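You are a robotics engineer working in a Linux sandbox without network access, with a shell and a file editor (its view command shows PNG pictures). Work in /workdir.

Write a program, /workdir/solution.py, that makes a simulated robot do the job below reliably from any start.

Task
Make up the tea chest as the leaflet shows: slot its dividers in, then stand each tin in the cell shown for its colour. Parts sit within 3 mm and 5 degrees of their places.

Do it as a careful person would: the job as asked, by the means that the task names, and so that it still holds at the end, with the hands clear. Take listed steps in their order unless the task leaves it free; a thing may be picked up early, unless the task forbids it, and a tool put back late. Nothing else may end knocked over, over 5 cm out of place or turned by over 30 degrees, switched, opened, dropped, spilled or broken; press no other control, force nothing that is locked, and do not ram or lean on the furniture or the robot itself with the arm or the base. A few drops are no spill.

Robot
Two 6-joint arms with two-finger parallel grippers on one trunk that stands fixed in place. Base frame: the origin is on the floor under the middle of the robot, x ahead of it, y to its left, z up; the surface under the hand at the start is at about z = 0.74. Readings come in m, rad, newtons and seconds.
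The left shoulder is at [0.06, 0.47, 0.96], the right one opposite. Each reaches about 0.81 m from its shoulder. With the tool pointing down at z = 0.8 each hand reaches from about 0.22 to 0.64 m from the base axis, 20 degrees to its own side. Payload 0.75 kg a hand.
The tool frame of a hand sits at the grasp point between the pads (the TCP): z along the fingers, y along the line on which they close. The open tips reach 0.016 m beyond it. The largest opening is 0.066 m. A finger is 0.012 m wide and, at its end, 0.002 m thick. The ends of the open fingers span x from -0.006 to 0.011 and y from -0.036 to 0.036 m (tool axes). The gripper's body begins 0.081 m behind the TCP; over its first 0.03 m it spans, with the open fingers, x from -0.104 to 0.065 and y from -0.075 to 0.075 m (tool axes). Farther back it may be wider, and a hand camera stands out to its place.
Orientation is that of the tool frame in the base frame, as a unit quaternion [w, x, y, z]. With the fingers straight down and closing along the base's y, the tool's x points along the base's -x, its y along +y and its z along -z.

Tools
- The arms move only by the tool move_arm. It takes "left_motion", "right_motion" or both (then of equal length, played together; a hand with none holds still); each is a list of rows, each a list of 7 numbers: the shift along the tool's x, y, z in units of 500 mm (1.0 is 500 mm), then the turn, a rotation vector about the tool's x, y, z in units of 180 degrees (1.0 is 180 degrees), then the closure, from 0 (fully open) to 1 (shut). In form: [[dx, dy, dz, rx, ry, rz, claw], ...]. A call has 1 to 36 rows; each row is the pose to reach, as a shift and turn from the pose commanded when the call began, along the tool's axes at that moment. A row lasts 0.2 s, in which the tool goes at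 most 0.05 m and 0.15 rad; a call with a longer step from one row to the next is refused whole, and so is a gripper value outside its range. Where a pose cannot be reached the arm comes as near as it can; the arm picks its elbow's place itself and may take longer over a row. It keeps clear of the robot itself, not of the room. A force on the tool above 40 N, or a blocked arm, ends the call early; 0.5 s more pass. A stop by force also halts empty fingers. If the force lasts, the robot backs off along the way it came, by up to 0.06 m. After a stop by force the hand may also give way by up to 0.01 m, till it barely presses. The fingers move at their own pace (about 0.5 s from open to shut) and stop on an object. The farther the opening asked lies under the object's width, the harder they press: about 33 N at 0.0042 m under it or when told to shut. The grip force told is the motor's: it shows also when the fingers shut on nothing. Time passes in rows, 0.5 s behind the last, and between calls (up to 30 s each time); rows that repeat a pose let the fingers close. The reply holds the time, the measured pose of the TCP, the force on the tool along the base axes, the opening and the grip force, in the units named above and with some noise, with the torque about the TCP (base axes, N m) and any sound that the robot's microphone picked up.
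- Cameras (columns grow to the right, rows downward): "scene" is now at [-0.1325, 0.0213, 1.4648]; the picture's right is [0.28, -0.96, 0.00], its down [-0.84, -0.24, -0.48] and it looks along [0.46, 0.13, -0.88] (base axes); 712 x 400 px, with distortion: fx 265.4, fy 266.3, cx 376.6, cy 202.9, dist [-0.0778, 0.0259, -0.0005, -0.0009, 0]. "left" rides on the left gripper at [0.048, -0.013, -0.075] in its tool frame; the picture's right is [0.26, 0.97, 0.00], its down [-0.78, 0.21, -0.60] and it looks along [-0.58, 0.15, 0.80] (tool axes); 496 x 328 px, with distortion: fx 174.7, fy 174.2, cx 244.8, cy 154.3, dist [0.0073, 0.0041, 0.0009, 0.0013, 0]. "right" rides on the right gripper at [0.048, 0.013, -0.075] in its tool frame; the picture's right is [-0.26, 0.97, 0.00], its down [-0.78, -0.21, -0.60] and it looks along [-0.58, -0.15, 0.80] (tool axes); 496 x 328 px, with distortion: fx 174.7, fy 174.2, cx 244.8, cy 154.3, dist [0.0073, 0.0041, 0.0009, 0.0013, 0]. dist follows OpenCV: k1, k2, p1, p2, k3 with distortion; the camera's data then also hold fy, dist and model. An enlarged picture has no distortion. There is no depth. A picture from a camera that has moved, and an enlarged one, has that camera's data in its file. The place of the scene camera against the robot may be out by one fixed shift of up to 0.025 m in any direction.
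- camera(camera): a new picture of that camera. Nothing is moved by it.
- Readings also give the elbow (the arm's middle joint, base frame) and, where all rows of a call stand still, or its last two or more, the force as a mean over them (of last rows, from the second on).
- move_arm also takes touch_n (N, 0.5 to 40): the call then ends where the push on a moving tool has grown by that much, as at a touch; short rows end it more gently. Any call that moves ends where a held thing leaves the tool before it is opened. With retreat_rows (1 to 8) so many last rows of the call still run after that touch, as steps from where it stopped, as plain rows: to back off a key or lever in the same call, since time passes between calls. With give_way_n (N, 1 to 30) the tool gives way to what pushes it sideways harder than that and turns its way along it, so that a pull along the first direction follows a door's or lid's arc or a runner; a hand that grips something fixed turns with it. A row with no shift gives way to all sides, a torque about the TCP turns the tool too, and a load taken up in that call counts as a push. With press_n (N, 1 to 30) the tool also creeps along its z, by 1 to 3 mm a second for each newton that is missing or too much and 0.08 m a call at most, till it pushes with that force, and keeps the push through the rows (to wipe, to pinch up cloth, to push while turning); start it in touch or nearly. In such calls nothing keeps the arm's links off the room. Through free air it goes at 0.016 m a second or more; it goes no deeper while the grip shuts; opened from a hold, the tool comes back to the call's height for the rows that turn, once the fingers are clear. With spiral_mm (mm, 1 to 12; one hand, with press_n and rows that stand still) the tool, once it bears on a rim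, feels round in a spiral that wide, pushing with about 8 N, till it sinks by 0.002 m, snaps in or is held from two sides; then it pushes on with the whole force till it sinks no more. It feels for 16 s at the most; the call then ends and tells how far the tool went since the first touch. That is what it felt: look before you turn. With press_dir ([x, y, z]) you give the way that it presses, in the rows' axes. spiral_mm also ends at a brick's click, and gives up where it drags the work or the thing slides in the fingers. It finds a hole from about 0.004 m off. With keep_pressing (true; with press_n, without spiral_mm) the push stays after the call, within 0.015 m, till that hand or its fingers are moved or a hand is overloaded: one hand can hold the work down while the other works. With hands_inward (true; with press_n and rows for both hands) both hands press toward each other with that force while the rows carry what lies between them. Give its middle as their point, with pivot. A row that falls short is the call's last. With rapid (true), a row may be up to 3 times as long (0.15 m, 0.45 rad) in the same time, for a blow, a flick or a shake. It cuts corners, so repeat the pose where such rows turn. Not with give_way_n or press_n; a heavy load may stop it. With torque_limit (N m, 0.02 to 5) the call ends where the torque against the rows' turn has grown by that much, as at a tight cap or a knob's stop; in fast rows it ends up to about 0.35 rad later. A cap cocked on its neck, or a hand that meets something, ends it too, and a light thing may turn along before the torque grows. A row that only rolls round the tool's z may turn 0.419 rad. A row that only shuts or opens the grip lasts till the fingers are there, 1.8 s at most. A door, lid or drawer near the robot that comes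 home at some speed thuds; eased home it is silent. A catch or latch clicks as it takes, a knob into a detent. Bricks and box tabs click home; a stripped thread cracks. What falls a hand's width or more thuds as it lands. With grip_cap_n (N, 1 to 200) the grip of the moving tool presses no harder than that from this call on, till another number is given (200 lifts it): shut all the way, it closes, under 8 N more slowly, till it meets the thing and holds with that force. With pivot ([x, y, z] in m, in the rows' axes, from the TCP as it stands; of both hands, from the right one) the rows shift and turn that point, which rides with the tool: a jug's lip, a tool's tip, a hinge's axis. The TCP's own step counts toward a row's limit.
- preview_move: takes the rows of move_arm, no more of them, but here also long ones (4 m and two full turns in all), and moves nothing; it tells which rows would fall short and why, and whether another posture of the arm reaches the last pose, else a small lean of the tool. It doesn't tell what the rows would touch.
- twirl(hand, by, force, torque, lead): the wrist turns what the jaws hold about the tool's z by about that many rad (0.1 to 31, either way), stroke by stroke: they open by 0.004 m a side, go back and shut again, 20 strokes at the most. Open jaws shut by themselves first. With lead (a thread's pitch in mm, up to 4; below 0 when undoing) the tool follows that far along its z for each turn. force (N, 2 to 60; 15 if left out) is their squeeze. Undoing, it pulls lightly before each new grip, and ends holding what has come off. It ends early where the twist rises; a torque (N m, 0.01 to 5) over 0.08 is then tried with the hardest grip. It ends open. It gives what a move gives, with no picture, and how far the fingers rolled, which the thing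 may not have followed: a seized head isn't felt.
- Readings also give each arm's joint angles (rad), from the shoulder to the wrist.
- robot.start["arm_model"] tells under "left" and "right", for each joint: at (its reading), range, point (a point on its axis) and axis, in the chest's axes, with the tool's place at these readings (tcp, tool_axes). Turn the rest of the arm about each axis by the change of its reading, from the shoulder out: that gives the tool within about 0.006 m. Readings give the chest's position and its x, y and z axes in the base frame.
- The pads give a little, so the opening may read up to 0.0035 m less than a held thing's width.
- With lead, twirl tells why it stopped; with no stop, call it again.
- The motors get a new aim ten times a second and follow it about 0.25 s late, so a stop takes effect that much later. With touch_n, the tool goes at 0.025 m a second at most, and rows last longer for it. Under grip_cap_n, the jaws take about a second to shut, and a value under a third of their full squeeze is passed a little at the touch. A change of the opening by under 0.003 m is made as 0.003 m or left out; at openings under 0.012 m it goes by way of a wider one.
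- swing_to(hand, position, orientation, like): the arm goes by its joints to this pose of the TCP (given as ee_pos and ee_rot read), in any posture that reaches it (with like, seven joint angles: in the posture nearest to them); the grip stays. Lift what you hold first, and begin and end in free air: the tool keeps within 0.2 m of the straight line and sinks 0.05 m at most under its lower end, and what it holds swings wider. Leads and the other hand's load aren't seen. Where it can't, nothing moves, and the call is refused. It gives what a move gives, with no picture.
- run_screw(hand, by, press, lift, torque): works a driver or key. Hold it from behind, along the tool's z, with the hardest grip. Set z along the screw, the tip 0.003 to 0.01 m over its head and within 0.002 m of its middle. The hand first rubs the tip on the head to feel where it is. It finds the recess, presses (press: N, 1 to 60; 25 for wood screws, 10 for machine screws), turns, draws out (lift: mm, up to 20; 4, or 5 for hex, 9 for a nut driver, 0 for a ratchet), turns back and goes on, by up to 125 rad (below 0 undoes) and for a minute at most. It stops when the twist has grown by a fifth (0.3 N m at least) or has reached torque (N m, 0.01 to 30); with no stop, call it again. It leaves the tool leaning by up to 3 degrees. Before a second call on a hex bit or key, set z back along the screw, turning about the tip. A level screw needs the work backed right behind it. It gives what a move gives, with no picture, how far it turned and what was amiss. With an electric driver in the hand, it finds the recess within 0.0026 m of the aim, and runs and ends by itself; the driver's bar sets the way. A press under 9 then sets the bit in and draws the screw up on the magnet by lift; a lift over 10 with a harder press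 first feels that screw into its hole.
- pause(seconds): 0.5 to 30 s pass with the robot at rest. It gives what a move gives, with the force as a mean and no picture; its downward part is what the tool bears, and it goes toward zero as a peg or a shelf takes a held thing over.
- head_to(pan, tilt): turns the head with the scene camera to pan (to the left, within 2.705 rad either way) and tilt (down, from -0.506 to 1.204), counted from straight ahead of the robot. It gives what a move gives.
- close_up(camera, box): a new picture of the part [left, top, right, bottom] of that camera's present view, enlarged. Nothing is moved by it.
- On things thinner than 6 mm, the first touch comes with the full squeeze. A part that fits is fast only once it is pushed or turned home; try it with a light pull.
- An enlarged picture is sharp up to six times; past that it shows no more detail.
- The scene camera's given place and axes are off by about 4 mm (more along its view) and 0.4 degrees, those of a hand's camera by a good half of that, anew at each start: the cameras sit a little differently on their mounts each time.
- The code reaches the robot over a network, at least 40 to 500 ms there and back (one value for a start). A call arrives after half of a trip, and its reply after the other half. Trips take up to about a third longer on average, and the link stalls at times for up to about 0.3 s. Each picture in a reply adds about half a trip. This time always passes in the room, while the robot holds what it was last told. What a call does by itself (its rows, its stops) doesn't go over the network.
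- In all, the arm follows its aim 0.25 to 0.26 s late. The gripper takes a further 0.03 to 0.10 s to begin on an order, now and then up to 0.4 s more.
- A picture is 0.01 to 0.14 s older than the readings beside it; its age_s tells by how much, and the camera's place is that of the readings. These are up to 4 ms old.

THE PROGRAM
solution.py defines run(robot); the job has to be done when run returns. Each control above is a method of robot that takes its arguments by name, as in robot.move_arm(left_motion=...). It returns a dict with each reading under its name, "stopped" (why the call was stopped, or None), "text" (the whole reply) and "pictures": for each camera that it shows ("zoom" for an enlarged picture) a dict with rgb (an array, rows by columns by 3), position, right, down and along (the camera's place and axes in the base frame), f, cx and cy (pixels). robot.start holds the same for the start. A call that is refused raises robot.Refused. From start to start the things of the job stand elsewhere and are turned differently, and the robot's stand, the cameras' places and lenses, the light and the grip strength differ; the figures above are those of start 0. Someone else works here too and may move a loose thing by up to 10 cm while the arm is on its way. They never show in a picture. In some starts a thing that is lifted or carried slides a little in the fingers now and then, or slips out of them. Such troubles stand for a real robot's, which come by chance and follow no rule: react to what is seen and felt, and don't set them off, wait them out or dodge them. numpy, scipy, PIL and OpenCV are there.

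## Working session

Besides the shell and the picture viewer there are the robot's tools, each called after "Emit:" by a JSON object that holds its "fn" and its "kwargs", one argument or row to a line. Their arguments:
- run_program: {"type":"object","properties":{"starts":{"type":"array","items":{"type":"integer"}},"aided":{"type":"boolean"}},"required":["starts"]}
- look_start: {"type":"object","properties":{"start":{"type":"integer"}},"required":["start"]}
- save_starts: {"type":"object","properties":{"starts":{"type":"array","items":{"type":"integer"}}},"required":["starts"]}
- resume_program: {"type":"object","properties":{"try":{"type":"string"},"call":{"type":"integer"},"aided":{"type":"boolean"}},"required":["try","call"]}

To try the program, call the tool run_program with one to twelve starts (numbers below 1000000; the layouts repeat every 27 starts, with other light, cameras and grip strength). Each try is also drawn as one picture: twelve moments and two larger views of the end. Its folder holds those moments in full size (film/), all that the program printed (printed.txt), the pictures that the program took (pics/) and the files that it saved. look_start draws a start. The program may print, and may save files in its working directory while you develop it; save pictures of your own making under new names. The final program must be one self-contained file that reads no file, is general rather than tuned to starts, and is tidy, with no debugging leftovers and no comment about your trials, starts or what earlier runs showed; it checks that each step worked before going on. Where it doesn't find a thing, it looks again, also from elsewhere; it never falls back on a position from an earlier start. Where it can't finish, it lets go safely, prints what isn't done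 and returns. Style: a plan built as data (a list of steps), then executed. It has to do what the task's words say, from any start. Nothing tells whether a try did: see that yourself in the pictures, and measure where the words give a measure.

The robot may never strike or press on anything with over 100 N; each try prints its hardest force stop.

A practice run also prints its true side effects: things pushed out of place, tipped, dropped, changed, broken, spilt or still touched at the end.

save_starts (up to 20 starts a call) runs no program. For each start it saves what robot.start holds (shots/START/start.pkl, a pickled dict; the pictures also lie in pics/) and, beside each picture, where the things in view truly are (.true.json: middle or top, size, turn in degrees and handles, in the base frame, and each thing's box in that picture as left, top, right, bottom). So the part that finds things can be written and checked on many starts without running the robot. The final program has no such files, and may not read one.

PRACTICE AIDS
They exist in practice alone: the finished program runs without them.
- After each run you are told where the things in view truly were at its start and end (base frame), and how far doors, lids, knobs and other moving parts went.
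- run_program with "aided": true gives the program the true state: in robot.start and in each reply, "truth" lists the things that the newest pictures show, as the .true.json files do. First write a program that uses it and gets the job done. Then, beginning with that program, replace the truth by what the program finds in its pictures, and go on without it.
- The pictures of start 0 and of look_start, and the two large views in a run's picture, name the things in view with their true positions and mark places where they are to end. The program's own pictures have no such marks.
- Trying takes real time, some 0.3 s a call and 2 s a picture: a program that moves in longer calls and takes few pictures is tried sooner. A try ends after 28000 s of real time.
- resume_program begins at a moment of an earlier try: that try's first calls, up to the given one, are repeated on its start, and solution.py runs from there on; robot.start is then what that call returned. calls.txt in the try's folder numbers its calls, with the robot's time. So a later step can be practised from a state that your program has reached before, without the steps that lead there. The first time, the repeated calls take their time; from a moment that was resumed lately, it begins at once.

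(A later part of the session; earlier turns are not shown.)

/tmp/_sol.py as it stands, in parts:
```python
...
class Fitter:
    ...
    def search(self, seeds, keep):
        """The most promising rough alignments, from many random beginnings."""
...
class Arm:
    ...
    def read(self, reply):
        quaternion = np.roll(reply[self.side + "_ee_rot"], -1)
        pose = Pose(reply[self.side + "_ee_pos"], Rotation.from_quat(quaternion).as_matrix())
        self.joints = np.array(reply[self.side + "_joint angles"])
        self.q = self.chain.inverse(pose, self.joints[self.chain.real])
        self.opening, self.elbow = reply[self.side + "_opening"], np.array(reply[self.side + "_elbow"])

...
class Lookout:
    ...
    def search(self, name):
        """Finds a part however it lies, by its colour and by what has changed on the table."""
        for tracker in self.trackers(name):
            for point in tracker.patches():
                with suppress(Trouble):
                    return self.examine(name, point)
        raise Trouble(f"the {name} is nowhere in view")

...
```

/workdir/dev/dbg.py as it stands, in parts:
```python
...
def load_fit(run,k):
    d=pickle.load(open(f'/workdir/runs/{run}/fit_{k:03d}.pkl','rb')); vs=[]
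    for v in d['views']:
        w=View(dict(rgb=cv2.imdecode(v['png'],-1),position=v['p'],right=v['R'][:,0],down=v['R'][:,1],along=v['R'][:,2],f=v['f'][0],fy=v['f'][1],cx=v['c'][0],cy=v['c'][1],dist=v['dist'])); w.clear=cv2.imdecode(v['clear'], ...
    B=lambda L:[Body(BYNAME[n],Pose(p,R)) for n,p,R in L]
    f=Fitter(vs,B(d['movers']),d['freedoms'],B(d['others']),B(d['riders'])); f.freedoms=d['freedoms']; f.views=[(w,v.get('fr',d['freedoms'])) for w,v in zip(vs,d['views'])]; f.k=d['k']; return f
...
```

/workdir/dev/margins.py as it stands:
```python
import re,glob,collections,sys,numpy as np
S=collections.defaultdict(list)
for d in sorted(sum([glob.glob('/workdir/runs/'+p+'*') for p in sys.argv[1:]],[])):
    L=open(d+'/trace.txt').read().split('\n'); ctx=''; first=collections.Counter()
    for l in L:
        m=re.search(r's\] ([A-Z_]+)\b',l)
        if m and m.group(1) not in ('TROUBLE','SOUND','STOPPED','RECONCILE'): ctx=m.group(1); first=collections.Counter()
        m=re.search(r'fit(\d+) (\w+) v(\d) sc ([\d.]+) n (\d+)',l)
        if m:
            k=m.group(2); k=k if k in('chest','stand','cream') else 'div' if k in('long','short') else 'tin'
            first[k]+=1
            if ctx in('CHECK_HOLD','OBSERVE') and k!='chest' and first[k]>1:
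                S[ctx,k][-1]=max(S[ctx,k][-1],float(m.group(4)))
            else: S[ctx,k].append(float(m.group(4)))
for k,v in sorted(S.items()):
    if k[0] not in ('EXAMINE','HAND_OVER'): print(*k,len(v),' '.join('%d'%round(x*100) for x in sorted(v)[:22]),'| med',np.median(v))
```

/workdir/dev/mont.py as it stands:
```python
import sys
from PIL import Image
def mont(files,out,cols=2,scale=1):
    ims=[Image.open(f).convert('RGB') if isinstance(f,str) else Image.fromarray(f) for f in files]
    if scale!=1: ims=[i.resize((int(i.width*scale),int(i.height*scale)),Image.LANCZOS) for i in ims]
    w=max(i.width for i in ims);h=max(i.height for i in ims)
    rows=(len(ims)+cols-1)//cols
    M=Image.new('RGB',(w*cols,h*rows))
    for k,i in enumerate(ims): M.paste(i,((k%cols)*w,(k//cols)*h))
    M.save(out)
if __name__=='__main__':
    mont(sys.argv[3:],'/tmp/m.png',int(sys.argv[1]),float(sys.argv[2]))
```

```bash
cd /workdir && python dev/margins.py 034 2>&1 | cut -c1-200 | tail -40; grep -h "TROUBLE" -B12 runs/034_start62/trace.txt runs/034_start64/trace.txt | grep -E "fit|TROUBLE|TAKE|errs" | cut -c1-150
```

```text
CHECK_HOLD cream 20 42 44 46 48 49 50 51 53 54 54 54 56 56 56 57 58 61 61 65 65 | med 0.54
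CHECK_HOLD div 48 53 55 55 58 60 61 62 64 65 66 66 67 67 67 68 68 68 69 69 69 70 70 | med 0.715
CHECK_HOLD tin 122 52 52 53 53 54 55 57 57 58 59 59 59 59 59 60 60 61 61 61 61 61 62 | med 0.67
CONFIRM chest 139 56 57 59 59 60 61 61 64 64 64 65 65 65 65 65 66 66 66 66 66 66 67 | med 0.72
CONFIRM cream 12 47 48 56 56 57 57 60 61 68 69 70 75 | med 0.585
CONFIRM div 48 40 41 45 46 48 48 48 48 49 49 50 51 51 52 53 53 53 54 54 55 55 55 | med 0.57
CONFIRM tin 79 39 47 48 51 56 57 59 59 60 60 61 61 62 62 62 63 64 64 64 65 65 66 | med 0.7
LOCATE cream 17 65 66 66 67 70 70 71 71 72 73 73 74 74 76 76 76 78 | med 0.72
LOCATE div 48 85 86 88 88 88 89 90 90 90 91 91 91 91 91 92 92 92 92 93 93 93 93 | med 0.93
LOCATE stand 48 75 79 79 80 81 86 86 86 87 87 88 88 88 88 88 88 89 89 89 89 89 89 | med 0.89
LOCATE tin 114 1 1 1 2 15 22 57 62 62 64 64 64 65 65 66 66 66 67 67 68 68 69 | med 0.75
OBSERVE chest 1168 44 44 45 46 48 50 50 51 52 53 53 54 55 55 55 56 56 56 56 57 57 58 | med 0.74
OBSERVE cream 24 48 52 52 52 54 54 57 60 60 60 61 61 63 63 63 64 64 64 65 65 66 69 | med 0.62
OBSERVE div 268 44 46 47 48 49 52 53 53 54 54 54 55 55 56 56 56 56 57 57 57 57 57 | med 0.7
OBSERVE tin 157 27 46 46 48 49 49 53 54 55 56 56 57 57 57 58 58 58 58 58 58 58 58 | med 0.68
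REVIEW cream 16 74 75 76 79 80 80 80 81 82 85 85 87 87 87 87 88 | med 0.815
REVIEW div 48 51 52 59 64 65 68 69 70 70 70 71 71 72 72 73 73 73 73 74 74 74 75 | med 0.75
REVIEW tin 113 66 68 69 69 69 74 74 75 75 75 75 75 76 76 76 76 77 77 77 77 77 77 | med 0.84
SURVEY chest 480 35 51 69 70 70 70 71 71 71 71 71 71 71 71 72 72 72 72 72 72 72 72 | med 0.83
TAKE cream 34 0 35 39 39 40 41 43 43 43 45 47 48 48 49 49 49 49 50 51 51 52 54 | med 0.495
TAKE div 96 53 55 58 58 62 62 62 64 65 65 66 66 67 68 68 69 70 70 70 70 71 72 | med 0.78
TAKE stand 48 71 72 72 74 74 75 75 75 75 76 77 77 77 77 77 77 78 78 78 79 79 79 | med 0.79
TAKE tin 210 0 0 3 13 43 46 49 49 50 52 53 53 53 54 54 54 54 54 54 55 55 56 | med 0.64
TAKE_BEARINGS chest 154 57 68 68 70 70 71 72 72 72 72 72 73 73 73 73 73 74 74 74 75 75 75 | med 0.79
[285 474s]    errs {'chest': (9,), 'yellow': (7,), 'red': (8,), 'purple': (6,), 'cream': (7,), 'orange': (6,), 'blue': (7,), 'green': (9,)}
[286 474s]   fit167 orange v1 sc 0.72 n 207 d [-0.45  0.1  -0.8 ] [-0.21 -0.3   0.  ]
[286 474s] TAKE orange tin right cost 2.8 lean 20 grip [ 3.87  0.   49.  ] back [0. 0. 1.]
[288 485s]   fit168 orange v1 sc 0.00 n 141 d [ 0.04 -0.01  0.  ] [-0. -0.  0.]
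[288 485s] TROUBLE the orange tin is not where it was expected
[449 865s]    errs {'chest': (5,), 'black': (4,), 'orange': (2,), 'green': (4,), 'blue': (4,), 'stand': (6,)}
[450 865s]   fit232 black v1 sc 0.81 n 221 d [ 2.37 -0.84 -1.6 ] [-0.12 -0.27  0.  ]
[450 865s] TAKE black tin right cost 3.9 lean 0 grip [-0.5  0.  49. ] back [0. 0. 1.]
[452 899s]   fit233 black v1 sc 0.03 n 112 d [-2.58 -8.02  0.1 ] [-0.03  0.01  0.  ]
[452 899s] TROUBLE the black tin is not where it was expected
```

```bash
cd /workdir && for d in runs/034_*; do grep -H -B3 -A3 -E "chest v1 sc 0.3[0-9]|(green|red|blue|black|yellow|orange|purple|cream) v[23] sc 0.[0-3]" $d/trace.txt | sed 's/runs.034_start//; s/.trace.txt//; s/  */ /g' | cut -c1-130; done | head -60
```

```text
60-[485 753s] fit230 chest v1 sc 0.73 n 502 d [ 0.68 -0.08 -0.28] [-0.03 -0.02 -0.15]
60-[485 753s] fit231 chest v1 sc 0.64 n 432 d [ 0.24 -0.13 0.73] [-0.03 0.05 -0.18]
60-[485 753s] fit232 yellow v2 sc 0.46 n 119 d [-0.93 0.06 0.31] [0.15 0.8 0.05]
60:[485 753s] fit233 yellow v2 sc 0.18 n 120 d [ 1.09 -0.01 0.73] [ 0.01 -1.67 0.01]
60-[485 753s] fit234 yellow v2 sc 0.46 n 119 d [-0.9 0.06 7.21] [0.14 0.81 0.05]
60-[485 753s] fit235 yellow v2 sc 0.46 n 119 d [-9.05 0.07 3.08] [ 0.16 10.71 0.02]
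60:[485 753s] fit236 yellow v2 sc 0.18 n 108 d [-5.83 -0.33 -4.94] [ 0.04 -1.06 0.04]
60:[485 753s] fit237 yellow v2 sc 0.39 n 117 d [-5.91 -0. 9.12] [0.02 7.64 0. ]
60-[485 753s] fit238 yellow v2 sc 0.46 n 121 d [ 7.51 0.05 -1.06] [ 0.13 -9.08 0.07]
60:[485 753s] fit239 yellow v2 sc 0.26 n 84 d [-6.59 0.01 3.7 ] [-0.02 6.93 -0.01]
60-[485 753s] fit240 yellow v2 sc 0.46 n 121 d [6.34 0.05 5.75] [ 0.12 -9.06 0.07]
60-[485 753s] hold: pad in part [11.33 0.06 48.45] lat -0.06 roll,yaw [-0.15 -0.03] lean -30.35
60-[485 753s] TRUE [0.448, 0.025, 0.781] -177.0 1 mine [448.43 28.4 782.99] rel [0.15 0.09 0.82]
--
60-[648 1096s] l n6 cont err [-1.15 -0.05 -2.7 ] [ 0.33 0.14 -0.24] dq [ 2. 6.9 -3.2 0. 2.7 -2.1] z 74.9 op 44.6
60-[648 1096s] CHECK_HOLD left
60-[650 1096s] fit290 cream v2 sc 0.46 n 160 d [-1.09 0.64 -0.48] [0.71 0.29 0.07]
60:[650 1096s] fit291 cream v2 sc 0.24 n 156 d [-1.39 0.19 3. ] [-0.06 5.82 0. ]
60-[650 1096s] fit292 cream v2 sc 0.45 n 160 d [-1.08 0.67 6.36] [0.7 0.3 0.07]
60-[650 1096s] fit293 cream v2 sc 0.46 n 161 d [-9.14 0.65 0.39] [ 0.71 10.24 -0.05]
60:[650 1096s] fit294 cream v2 sc 0.36 n 162 d [-6.45 0.45 10.14] [ 0.32 11.35 -0.02]
60-[650 1096s] fit295 cream v2 sc 0.45 n 161 d [-7.95 0.67 7.14] [ 0.71 10.25 -0.05]
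60-[650 1096s] fit296 cream v2 sc 0.46 n 159 d [7.01 0.65 0.01] [ 0.69 -9.66 0.19]
60:[650 1096s] fit297 cream v2 sc 0.27 n 166 d [-1.14 0.61 0.95] [-0.05 2.48 0.01]
60:[650 1096s] fit298 cream v2 sc 0.36 n 161 d [7.21 0.47 3.38] [ 0.35 -8.41 0.09]
60-[650 1096s] hold: pad in part [ 0.8 -0.06 46.75] lat 0.06 roll,yaw [-0.71 -0.05] lean -9.84
60-[650 1096s] TRUE [0.252, -0.003, 0.791] -113.0 1 mine [253.75 -0.12 789.08] rel None
60-[651 1101s] l n7 free err [ 1.23 -0.93 -2.37] [ 0.23 -0.24 0.25] dq [ 1. 8.2 -6.1 -7. -0.6 7.6] z 153.7 op 44.6
61-[368 657s] fit187 chest v1 sc 0.74 n 694 d [ 0.05 -0.5 -0.72] [-0.14 0.03 -0.01]
61-[368 657s] fit188 chest v1 sc 0.64 n 515 d [-0.05 -0.12 0.13] [-0.07 0.04 0.14]
61-[368 657s] fit189 yellow v2 sc 0.47 n 114 d [-0.81 0.39 1.02] [ 0.29 -0.17 0.06]
61:[368 657s] fit190 yellow v2 sc 0.18 n 116 d [-4.13 0.2 -1.56] [0.04 2.38 0. ]
61-[368 657s] fit191 yellow v2 sc 0.47 n 114 d [-0.71 0.41 7.9 ] [ 0.31 -0.2 0.06]
61-[368 657s] fit192 yellow v2 sc 0.48 n 115 d [-8.62 0.41 2.71] [0.32 9.7 0.01]
61:[368 657s] fit193 yellow v2 sc 0.16 n 127 d [-2.49 0.42 2.84] [0.1 3.66 0. ]
61-[368 657s] fit194 yellow v2 sc 0.47 n 114 d [-7.35 0.44 9.46] [0.34 9.69 0.02]
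61-[368 657s] fit195 yellow v2 sc 0.47 n 114 d [7.18 0.37 0.68] [ 0.25 -10.05 0.09]
61:[368 657s] fit196 yellow v2 sc 0.23 n 113 d [-4.09 0.2 6.6 ] [0.13 1.48 0.04]
61-[368 657s] fit197 yellow v2 sc 0.48 n 113 d [6.11 0.39 7.46] [ 0.27 -10.07 0.1 ]
61-[368 657s] hold: pad in part [ 6.13 -0.16 46.42] lat 0.16 roll,yaw [-0.29 -0.04] lean -20.13
61-[368 657s] TRUE [0.389, -0.01, 0.783] -87.0 1 mine [390.99 -7.54 784.6 ] rel [-0.95 -0.01 1.21]
--
61-[633 1199s] fit276 cream v2 sc 0.42 n 165 d [ 0.66 0.27 13.5 ] [0.13 0.01 0.01]
61-[633 1199s] fit277 cream v2 sc 0.42 n 166 d [0.64 0.26 6.68] [ 0.13 -0.03 0.01]
61-[633 1199s] fit278 cream v2 sc 0.42 n 167 d [-7.62 0.25 0.74] [ 0.13 9.88 -0. ]
61:[633 1199s] fit279 cream v2 sc 0.18 n 165 d [-3.09 0.2 1.93] [ 0.09 3.75 -0. ]
61-[633 1199s] fit280 cream v2 sc 0.42 n 167 d [-6.43 0.27 7.43] [ 0.14 9.92 -0. ]
61-[633 1199s] fit281 cream v2 sc 0.42 n 166 d [8.87 0.25 0.47] [ 0.13 -10.03 0.03]
61:[633 1199s] fit282 cream v2 sc 0.33 n 164 d [ 8.03 0.51 10.22] [ 0.13 -8.66 0.02]
61-[633 1199s] fit283 cream v2 sc 0.41 n 168 d [7.72 0.28 7.16] [ 0.14 -9.98 0.03]
61-[633 1199s] hold: pad in part [ 0.66 -0.14 47.56] lat 0.14 roll,yaw [-0.13 -0.01] lean -10.02
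61-[633 1199s] TRUE [0.252, -0.004, 0.791] 117.0 0 mine [254.13 -1.74 790.61] rel None
64-[266 507s] l n6 cont err [ 0.2 0.36 -0.02] [ 0. -0.08 -0.35] dq [-0.4 -1.3 2.6 -1.3 -2.5 -5.4] z 80.9 op 44.2
64-[266 507s] CHECK_HOLD left
64-[268 507s] fit156 cream v2 sc 0.44 n 155 d [ 1.23 -0.24 0.06] [-0.57 -0.21 -0.06]
64:[268 507s] fit157 cream v2 sc 0.33 n 159 d [2.05 0.16 9.77] [-0.31 1.13 -0.03]
64-[268 507s] fit158 cream v2 sc 0.43 n 154 d [ 1.32 -0.19 6.85] [-0.52 -0.2 -0.06]
64-[268 507s] fit159 cream v2 sc 0.42 n 156 d [-6.75 -0.19 0.85] [-0.53 9.62 0.04]
64:[268 507s] fit160 cream v2 sc 0.17 n 155 d [-2.72 0.47 -0.44] [ 0.14 3.48 -0. ]
64:[268 507s] fit161 cream v2 sc 0.33 n 153 d [-0.89 0.3 5.66] [-0.12 6.45 0.01]
```

```bash
cd /workdir && cat dev/precise.py dev/final.py; python dev/precise.py 034 2>&1 | cut -c1-220 | tail -30
```

```text
import sys,re; sys.path.insert(0,'/workdir/dev')
from dbg import *
def raw(f,F=None):
    F=(f.freedoms if F is None else F).copy(); F[:,:3]-=np.cross(F[:,3:],f.about); return F
def measure(run):
    L=open(f'/workdir/runs/{run}/trace.txt').read(); L=L[L.rindex('scan bamboo'):]
    ks=[(int(k),n) for k,n in re.findall(r'fit(\d+) (\w+) v1',L) if n in TINS]
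    out={}
    if not ks: return out
    f=load_fit(run,ks[0][0]); v=f.views[0][0]; ch=f.others[0].pose; allb=f.movers+f.others
    tins=[b for b in allb if isinstance(b.shape,Tin)]; rest=[b for b in allb if not isinstance(b.shape,Tin)]
    r=Fitter([v],rest[:1],anywhere(ch.p,MM,.2*DEG),(),rest[1:]+tins).run(); tins=moved(tins,r.move); rest=moved(rest,r.move); ch=r.move@ch
    for b in tins:
        g=Fitter([v],[b],np.vstack([slides(X*2*MM,Y*2*MM,Z*.1*MM),swivels(b.pose.p,X*.1*DEG,Y*.1*DEG)]),rest+[t for t in tins if t is not b]).run()
        c=b.pose(Tin.centre); out[[k for k in TINS if TINS[k] is b.shape][0]]=((g.move(c)-c)@ch.R*1e3)[:2]
    return out
if __name__=='__main__':
  A=[];E=[]
  cells=dict(zip('green yellow red cream blue black orange purple'.split(),CELLS))
  for r in sorted(glob.glob('/workdir/runs/%s_*'%sys.argv[1])):
    run=r.split('/')[-1]
    o=measure(run); print(run,' '.join('%s(%.1f %.1f)'%(k[:3],*v) for k,v in o.items())); A+=list(o.values())
    log,_=pickle.load(open(r+'/log2.pkl','rb')); tr=[x['truth'] for n,k,x in log if x.get('truth') and sum('tin' in t['name'] for t in x['truth'])>=8 and any('chest' in t['name'] for t in x['truth'])]
    if tr and o:
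        tr=tr[-1]; c=[t for t in tr if 'chest' in t['name']][0]; ch=on_table(*c['centre'][:2],c['yaw']*DEG)
        E+=[o[t['name'].split()[0]]-(ch.inv()(t['centre'])-cells[t['name'].split()[0]])[:2]*1e3 for t in tr if 'tea tin' in t['name'] and t['name'].split()[0] in o]
  A=np.array(A);E=np.array(E); print('rms',np.sqrt((A**2).mean(0)),'radii',np.sort(np.hypot(*A.T))[-12:],'med',np.median(np.hypot(*A.T))); print('vs truth',E.mean(0),E.std(0))
import sys,glob,pickle,numpy as np
np.set_printoptions(precision=1,suppress=True,linewidth=200)
cells=dict(zip('green yellow red cream blue black orange purple'.split(),[np.array([x,y])*53 for y in(.5,-.5) for x in(-1.5,-.5,.5,1.5)]))
allo=[]
for f in sorted(glob.glob('/workdir/runs/%s_*/log2.pkl'%sys.argv[1])):
    log,_=pickle.load(open(f,'rb')); tr=[r['truth'] for n,k,r in log if r.get('truth') and sum('tin' in t['name'] for t in r['truth'])>=8 and any('chest' in t['name'] for t in r['truth'])]
    if not tr: continue
    tr=tr[-1]; ch=[t for t in tr if 'chest' in t['name']][0]
    P=[(cells[t['name'].split()[0]],np.array(t['centre'][:2])*1e3,t) for t in tr if 'tea tin' in t['name']]
    D=[t for t in tr if t['name'].endswith('divider')]
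    a=np.radians(ch['yaw']); c=np.array(ch['centre'][:2])*1e3
    R=np.array([[np.cos(a),-np.sin(a)],[np.sin(a),np.cos(a)]])
    o=np.array([R.T@(p-c)-n for n,p,t in P]); d=np.hypot(*o.T)
    print(f.split('/')[-2],d,'z',sorted({t['centre'][2] for *_,t in P}),'div z',sorted({t['centre'][2] for t in D}),'tilt',max(t['tilt'] for t in D+[t for *_,t in P]))
    allo+=[x for x in o if np.hypot(*x)<8]
allo=np.array(allo); print(len(allo),'mean',allo.mean(0),'rms',np.sqrt((allo**2).mean(0)),'pct',np.percentile(np.hypot(*allo.T),[50,90,99]))
034_start59 bla(-0.4 0.8) blu(0.0 0.0) cre(-0.0 1.7) ora(2.1 -0.3) pur(1.1 1.0) red(0.3 -0.4) yel(1.0 -0.2) gre(1.2 0.2)
034_start60 bla(-1.1 -0.1) blu(0.1 -1.0) cre(-1.2 -1.7) gre(0.5 -1.2) ora(-1.0 0.2) pur(-1.0 0.3) yel(0.5 -0.8) red(-1.1 -0.3)
034_start61 bla(1.2 0.2) blu(1.0 -1.3) cre(1.0 0.3) gre(-0.6 0.3) ora(0.7 -0.1) pur(1.2 -0.1) yel(1.2 -1.4) red(0.2 0.4)
034_start62 bla(0.5 0.2) ora(0.4 0.3) pur(0.1 0.3) yel(-0.6 0.1) gre(-0.1 1.3) blu(0.4 0.3) cre(0.3 -2.2) red(0.2 0.4)
034_start63 pur(-0.1 1.3) ora(0.5 -0.9) red(0.1 -1.1) bla(0.0 0.0) yel(1.4 0.3) gre(0.7 -1.6) blu(0.0 0.0) cre(0.0 0.0)
Traceback (most recent call last):
  File "/workdir/dev/precise.py", line 23, in <module>
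    log,_=pickle.load(open(r+'/log2.pkl','rb')); tr=[x['truth'] for n,k,x in log if x.get('truth') and sum('tin' in t['name'] for t in x['truth'])>=8 and any('chest' in t['name'] for t in x['truth'])]
                      ~~~~^^^^^^^^^^^^^^^^^^^^
FileNotFoundError: [Errno 2] No such file or directory: '/workdir/runs/034_start63/log2.pkl'
```

```bash
cd /workdir && mv runs/034_start63 runs/x034_start63 && mv runs/034_start66 runs/x034_start66 && python dev/precise.py 034 2>&1 | cut -c1-220 | tail -8;  python dev/final.py 034; grep -h "centred" runs/034_*/trace.txt | sed 's/.*centred//; s/[][]//g' | python -c "
import sys,numpy as np
a=np.loadtxt(sys.stdin); r=np.hypot(a[:,0],a[:,1]); print('believed at release',np.percentile(r,[50,90,100]).round(2))"
```

```text
034_start64 bla(-1.7 1.2) cre(-1.4 -1.9) red(0.3 -0.6) pur(-0.2 0.9) yel(-0.8 -0.1) blu(-1.3 -0.2) gre(-0.6 -0.5) ora(-1.7 -0.2)
034_start65 bla(-1.1 1.5) yel(-0.9 -0.1) red(-0.5 -0.4) gre(0.3 0.0) ora(-0.6 0.4) cre(-0.8 0.2) blu(0.7 -0.6) pur(-0.9 1.0)
034_start67 bla(-0.8 -0.6) pur(0.5 -0.2) cre(-0.6 0.0) ora(1.2 0.5) red(1.3 -0.7) yel(-1.1 -0.1) blu(-0.3 -1.2) gre(0.9 -1.3)
034_start68 bla(1.9 -0.2) gre(-0.7 1.5) yel(0.2 0.4) blu(0.6 -0.1) cre(1.7 -1.4) ora(2.1 -0.2) pur(0.9 0.1) red(0.5 -0.0)
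034_start69 bla(-0.7 0.0) cre(-0.2 0.1) red(-1.8 -0.9) pur(1.5 1.1) blu(-0.9 0.5) gre(-1.9 0.3) ora(-2.1 1.1) yel(-0.9 -0.9)
034_start70 bla(-0.1 -0.2) red(0.2 0.2) cre(-0.0 0.4) ora(0.1 1.3) yel(-0.9 1.4) pur(-0.7 0.6) blu(-1.4 1.2) gre(0.4 0.3)
rms [0.98 0.81] radii [1.89 1.9  1.95 2.02 2.05 2.07 2.13 2.15 2.19 2.26 2.35 2.38] med 1.05485975441301
vs truth [-0.09 -0.7 ] [0.46 0.5 ]
034_start59 [0.7 1.3 0.7 2.4 0.7 1.6 2.  3. ] z [0.78] div z [0.767] tilt 0
034_start60 [1.3 0.8 1.5 1.9 0.8 0.8 1.  1.3] z [0.78] div z [0.767] tilt 0
034_start61 [1.5 1.1 2.1 1.8 0.7 1.7 1.  1.7] z [0.78] div z [0.767] tilt 0
034_start62 [2.5 1.9 1.2 2.  2.  1.6 1.4 1.1] z [0.78] div z [0.767] tilt 0
034_start64 [0.8 0.9 0.1 2.3 1.2 2.2 2.2 1.2] z [0.78] div z [0.767] tilt 0
034_start65 [1.9 1.6 1.1 1.6 1.  3.1 1.4 1.8] z [0.78] div z [0.767] tilt 0
034_start67 [2.2 2.  0.4 1.3 1.5 1.7 1.1 0.2] z [0.78] div z [0.767] tilt 0
034_start68 [1.4 0.6 0.7 1.5 1.5 2.6 2.7 1.8] z [0.78] div z [0.767] tilt 0
034_start69 [1.3 0.1 1.1 0.2 0.8 1.  2.3 2.3] z [0.78] div z [0.767] tilt 0
034_start70 [0.9 1.7 0.7 1.4 1.8 0.7 1.5 1.4] z [0.78] div z [0.767] tilt 0
80 mean [0.  0.7] rms [1.  1.2] pct [1.4 2.3 3.1]
believed at release [0.61 0.96 2.16]
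```

```bash
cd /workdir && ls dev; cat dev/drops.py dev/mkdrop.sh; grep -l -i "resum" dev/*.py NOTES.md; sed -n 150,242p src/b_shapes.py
```

```text
base.py
ctx.sh
dbg.py
drops.py
e1.py
e2.py
e3.py
e4.py
e5.py
e6.py
ed.py
ends.py
ends2.py
ex.py
final.py
fingerfit.py
fit0.py
fuse.py
kin.py
lids.py
margins.py
mkdrop.sh
mont.py
obs.py
pl.py
plantest.py
precise.py
rel.py
scores.py
src_025plus
src_027
src_029
src_034
story.sh
sum.sh
sv.py
t1.py
t2.py
t3.py
tins.py
trace.py
# dev only: lets go of parts during the carry, to exercise the recovery
TRIES, ROUNDS = 3, 2
_DROP = dict(which=__WHICH__, done=set(), rng=None)
_line_up0 = Job.line_up
def _line_up(s, arm, place):
    name = arm.held
    if _DROP['rng'] is None: _DROP['rng'] = np.random.default_rng(int(abs(s.chest.p[0]) * 1e3) // 20 + __SEED__)
    rng = _DROP['rng']
    if name not in _DROP['done'] and any(w in name for w in _DROP['which']):
        _DROP['done'].add(name)
        tg = stance(arm, SHAPES[name], place, arm.hold, s.everything(), margin=.2)[1]
        if tg and rng.random() < __SHARE__:
            way = arm.route(arm.within_reach(carried(SHAPES[name], tg) @ arm.hold.inv()))
            share = rng.random(); pose = way[int(share * len(way))]
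            if name not in DIVIDERS: pose = pose.turned(pose.R[:, 1] * rng.uniform(-5, 25) * DEG)
            s.partner(arm).park(); arm.travel(arm.within_reach(pose))
            _say('DROP', name, 'share %.2f' % share, arm.tool.p * 1e3)
            arm.grip(min(arm.width + 0.02, WIDEST)); arm.held = None
            raise Trouble('dropped on purpose')
    return _line_up0(s, arm, place)
Job.line_up = _line_up
if 'tin' not in _DROP['which']: STAGES = STAGES[:1]
_run1 = run
def run(robot):
    _run1(robot); raise SystemExit(1)
#!/bin/sh
# mkdrop.sh "['tin']" SEED
cd /workdir; sed "s/__WHICH__/$1/; s/__SEED__/$2/; s/__SHARE__/${3:-1}/" dev/drops.py > /tmp/drops.py; ./build.sh dev/trace.py /tmp/drops.py; python -c "import solution"

def stand_shape():
    boxes = [(-0.045, 0.045, -0.07, 0.07, 0, STAND_FLOOR, SLATE)]
    boxes += [(-0.045, 0.045, y0, y1, STAND_FLOOR, STAND_H, SLATE)
              for y0, y1 in between(0.07, STAND_SLOTS, 0.005)]
    return Blocks(boxes, "black")


LOWER, UPPER = (0, BOARD_H / 2), (BOARD_H / 2, BOARD_H)
CHEST, STAND = chest_shape(), stand_shape()
LONG = Divider(LONG_L, (-PITCH, 0, PITCH), UPPER, LOWER)
SHORT = Divider(SHORT_L, (0,), LOWER, UPPER)
TINS = {name: Tin(name) for name in TIN_COLOURS}

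Body = namedtuple("Body", "shape pose")


def moved(bodies, move):
    return [Body(shape, move @ pose) for shape, pose in bodies]


# The cells as the leaflet's view from above lists them, and the dividers in their stand.
CELLS = [np.array([x, y, 0]) * PITCH for y in (0.5, -0.5) for x in (-1.5, -0.5, 0.5, 1.5)]
RACKED = [Body(shape, Pose((0, y, STAND_FLOOR))) for shape, y in zip((LONG, SHORT, SHORT, SHORT), STAND_SLOTS)]

# The robot's own base plate, and the leaflet's sheet with the foot behind it.
PLATE = Body(Blocks([(-0.1, 0.182, -0.65, 0.65, 0.80, 0.836, SLATE)], "black"), Pose())
SHEET = Pose(R=turn(X * 60 * DEG))
LEAFLET = Blocks([(-0.212, 0.212, 0.57 * z - 0.003, 0.19, z, z + 0.03, GREY) for z in np.arange(9) * 0.03])


def finger_sections(opening, side):
    return np.array([[(x, side * (opening / 2 + y), z) for x in (x0, x1) for y in (y0, y1)]
                     for z, x0, x1, y0, y1 in FINGER])


def box_points(box, spacing):
    """A lattice of points on a box's surface."""
    lines = [np.linspace(a, b, int((b - a) / spacing) + 2) for a, b in np.reshape(box, (3, 2))]
    points = np.stack(np.meshgrid(*lines), -1).reshape(-1, 3)
    return points[((points == box[::2]) | (points == box[1::2])).any(1)]


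HAND_POINTS = np.vstack([box_points(box, 0.022) for box in HAND_BOXES])
CUBE = np.array(list(product((-1, 1), repeat=3)))


def finger_rings(opening, side, count):
    corners = finger_sections(opening, side)
    return np.vstack([np.linspace(corners[0], corners[1], count), corners[2:]])


def hand_points(opening):
    rings = np.vstack([finger_rings(opening, side, 10) for side in (-1, 1)])
    return np.vstack([HAND_POINTS, *rings, *(rings + rings[:, [2, 3, 0, 1]]) / 2])


def hand_shape(opening):
    boxes = list(HAND_BOXES)
    for side in (-1, 1):
        rings = finger_rings(opening, side, 6)
        boxes += [np.c_[both.min(0), both.max(0)].ravel() for both in np.hstack([rings[:-1], rings[1:]])]
    return Blocks([(*box, TIN_COLOURS["black"]) for box in boxes], "black")


def clearance(points, bodies, enough=0.02):
    """How far the points keep from the table and the bodies, up to what is enough."""
    least = min(enough, points[:, 2].min() - TABLE)
    for shape, pose in bodies:
        near = points[np.linalg.norm(points - pose(shape.centre), axis=1) < shape.radius + enough]
        if len(near):
            least = min(least, shape.distance(pose.inv()(near)).min())
    return least


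FACES = 100000


def cast(eye, rays, bodies):
    """What each ray meets first among the bodies and the table: range, face number, colour."""
    reach = np.where(rays[:, 2] < -1e-3, (TABLE - 0.02 - eye[2]) / np.minimum(rays[:, 2], -1e-3), 9.0)
    face, colour = np.zeros(len(rays), int), np.tile(GREY, (len(rays), 1))
    for number, (shape, pose) in enumerate(bodies, 1):
        offset = pose(shape.centre) - eye
        near = np.flatnonzero(offset @ offset - (rays @ offset) ** 2 < shape.radius ** 2)
        if len(near):
            t, f, c = shape.hit(pose.inv()(eye), rays[near] @ pose.R)
            first = t < reach[near]
            index = near[first]
            reach[index], face[index], colour[index] = t[first], f[first] + number * FACES, c[first]
    return reach, face, colour
```

```bash
cd /workdir && for r in 033_start5 033_start9 032_start0 032_start10 032_start14 032_start2 032_start4 032_start7; do echo == $r; grep -n -E "no arm has" runs/$r/trace.txt | awk -F'TROUBLE' '!s[$2]++' | cut -c1-140;  for n in $(grep -n -E "no arm has" runs/$r/trace.txt | awk -F'TROUBLE' '!s[$2]++' | cut -d: -f1); do head -$n runs/$r/trace.txt | grep "\] found" | tail -1 | cut -c1-170; done; done
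```

```text
== 033_start5
651:[312 537s] TROUBLE no arm has a clear way to bring the purple tin to its place
1188:[588 1006s] TROUBLE no arm has a clear way to bring the red tin to its place
[312 537s] found [273.22  44.43 762.6 ] tilt 90 axis [-0.18  0.98  0.  ] [([0.271, 0.043, 0.763], 90)]
[588 1006s] found [ 201.71 -142.71  762.6 ] tilt 90 axis [-0.19  0.98 -0.  ] [([0.2, -0.145, 0.763], 90)]
== 033_start9
1165:[607 1014s] TROUBLE no arm has a clear way to bring the green tin to its place
[607 1014s] found [202.03  91.43 762.6 ] tilt 90 axis [-0.48  0.88  0.  ] [([0.207, 0.089, 0.763], 90)]
== 032_start0
== 032_start10
340:[170 329s] TROUBLE no arm has a clear way to bring the first short divider to its place
[170 329s] found [396.09 373.47 763.84] tilt 73 axis [-0.9   0.33  0.3 ] [([0.387, 0.39, 0.766], 7), ([0.403, 0.372, 0.764], 73)]
== 032_start14
== 032_start2
526:[267 486s] TROUBLE no arm has a clear way to bring the second short divider to its place
[267 486s] found [431.13 172.68 790.35] tilt 77 axis [0.97 0.03 0.23] [([0.429, 0.169, 0.771], 90)]
== 032_start4
154:[69 163s] TROUBLE no arm has a clear way to bring the long divider to its place
[69 163s] found [367.3   84.87 742.  ] tilt 90 axis [-0.02  1.    0.  ] [([0.365, 0.082, 0.742], 90)]
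== 032_start7
366:[183 336s] TROUBLE no arm has a clear way to bring the first short divider to its place
[183 336s] found [467.5  162.76 742.  ] tilt 90 axis [-0.2  -0.98 -0.  ] [([0.468, 0.159, 0.742], 90)]
```

```bash
cd /workdir && cat > /tmp/t.py <<'E'
import sys,re; sys.path.insert(0,'dev')
from dbg import *
ims=[]
for run,ln in (('033_start5',651),('033_start5',1188),('033_start9',1165),('032_start10',340),('032_start2',526),('032_start4',154),('032_start7',366)):
    L=open(f'runs/{run}/trace.txt').read().split('\n')[:ln]
    k=[int(re.search(r'fit(\d+)',m).group(1)) for m in L if re.search(r'fit\d+ \w+ v[2-4]',m)][-1]
    f=load_fit(run,k); ims.append(f.views[0][0].rgb); ims.append(cv2.resize(f.views[1][0].rgb,(602,398)))
mont(ims,'/tmp/m.png',4,0.55)
E
python /tmp/t.py
```

```text
(no output)
```

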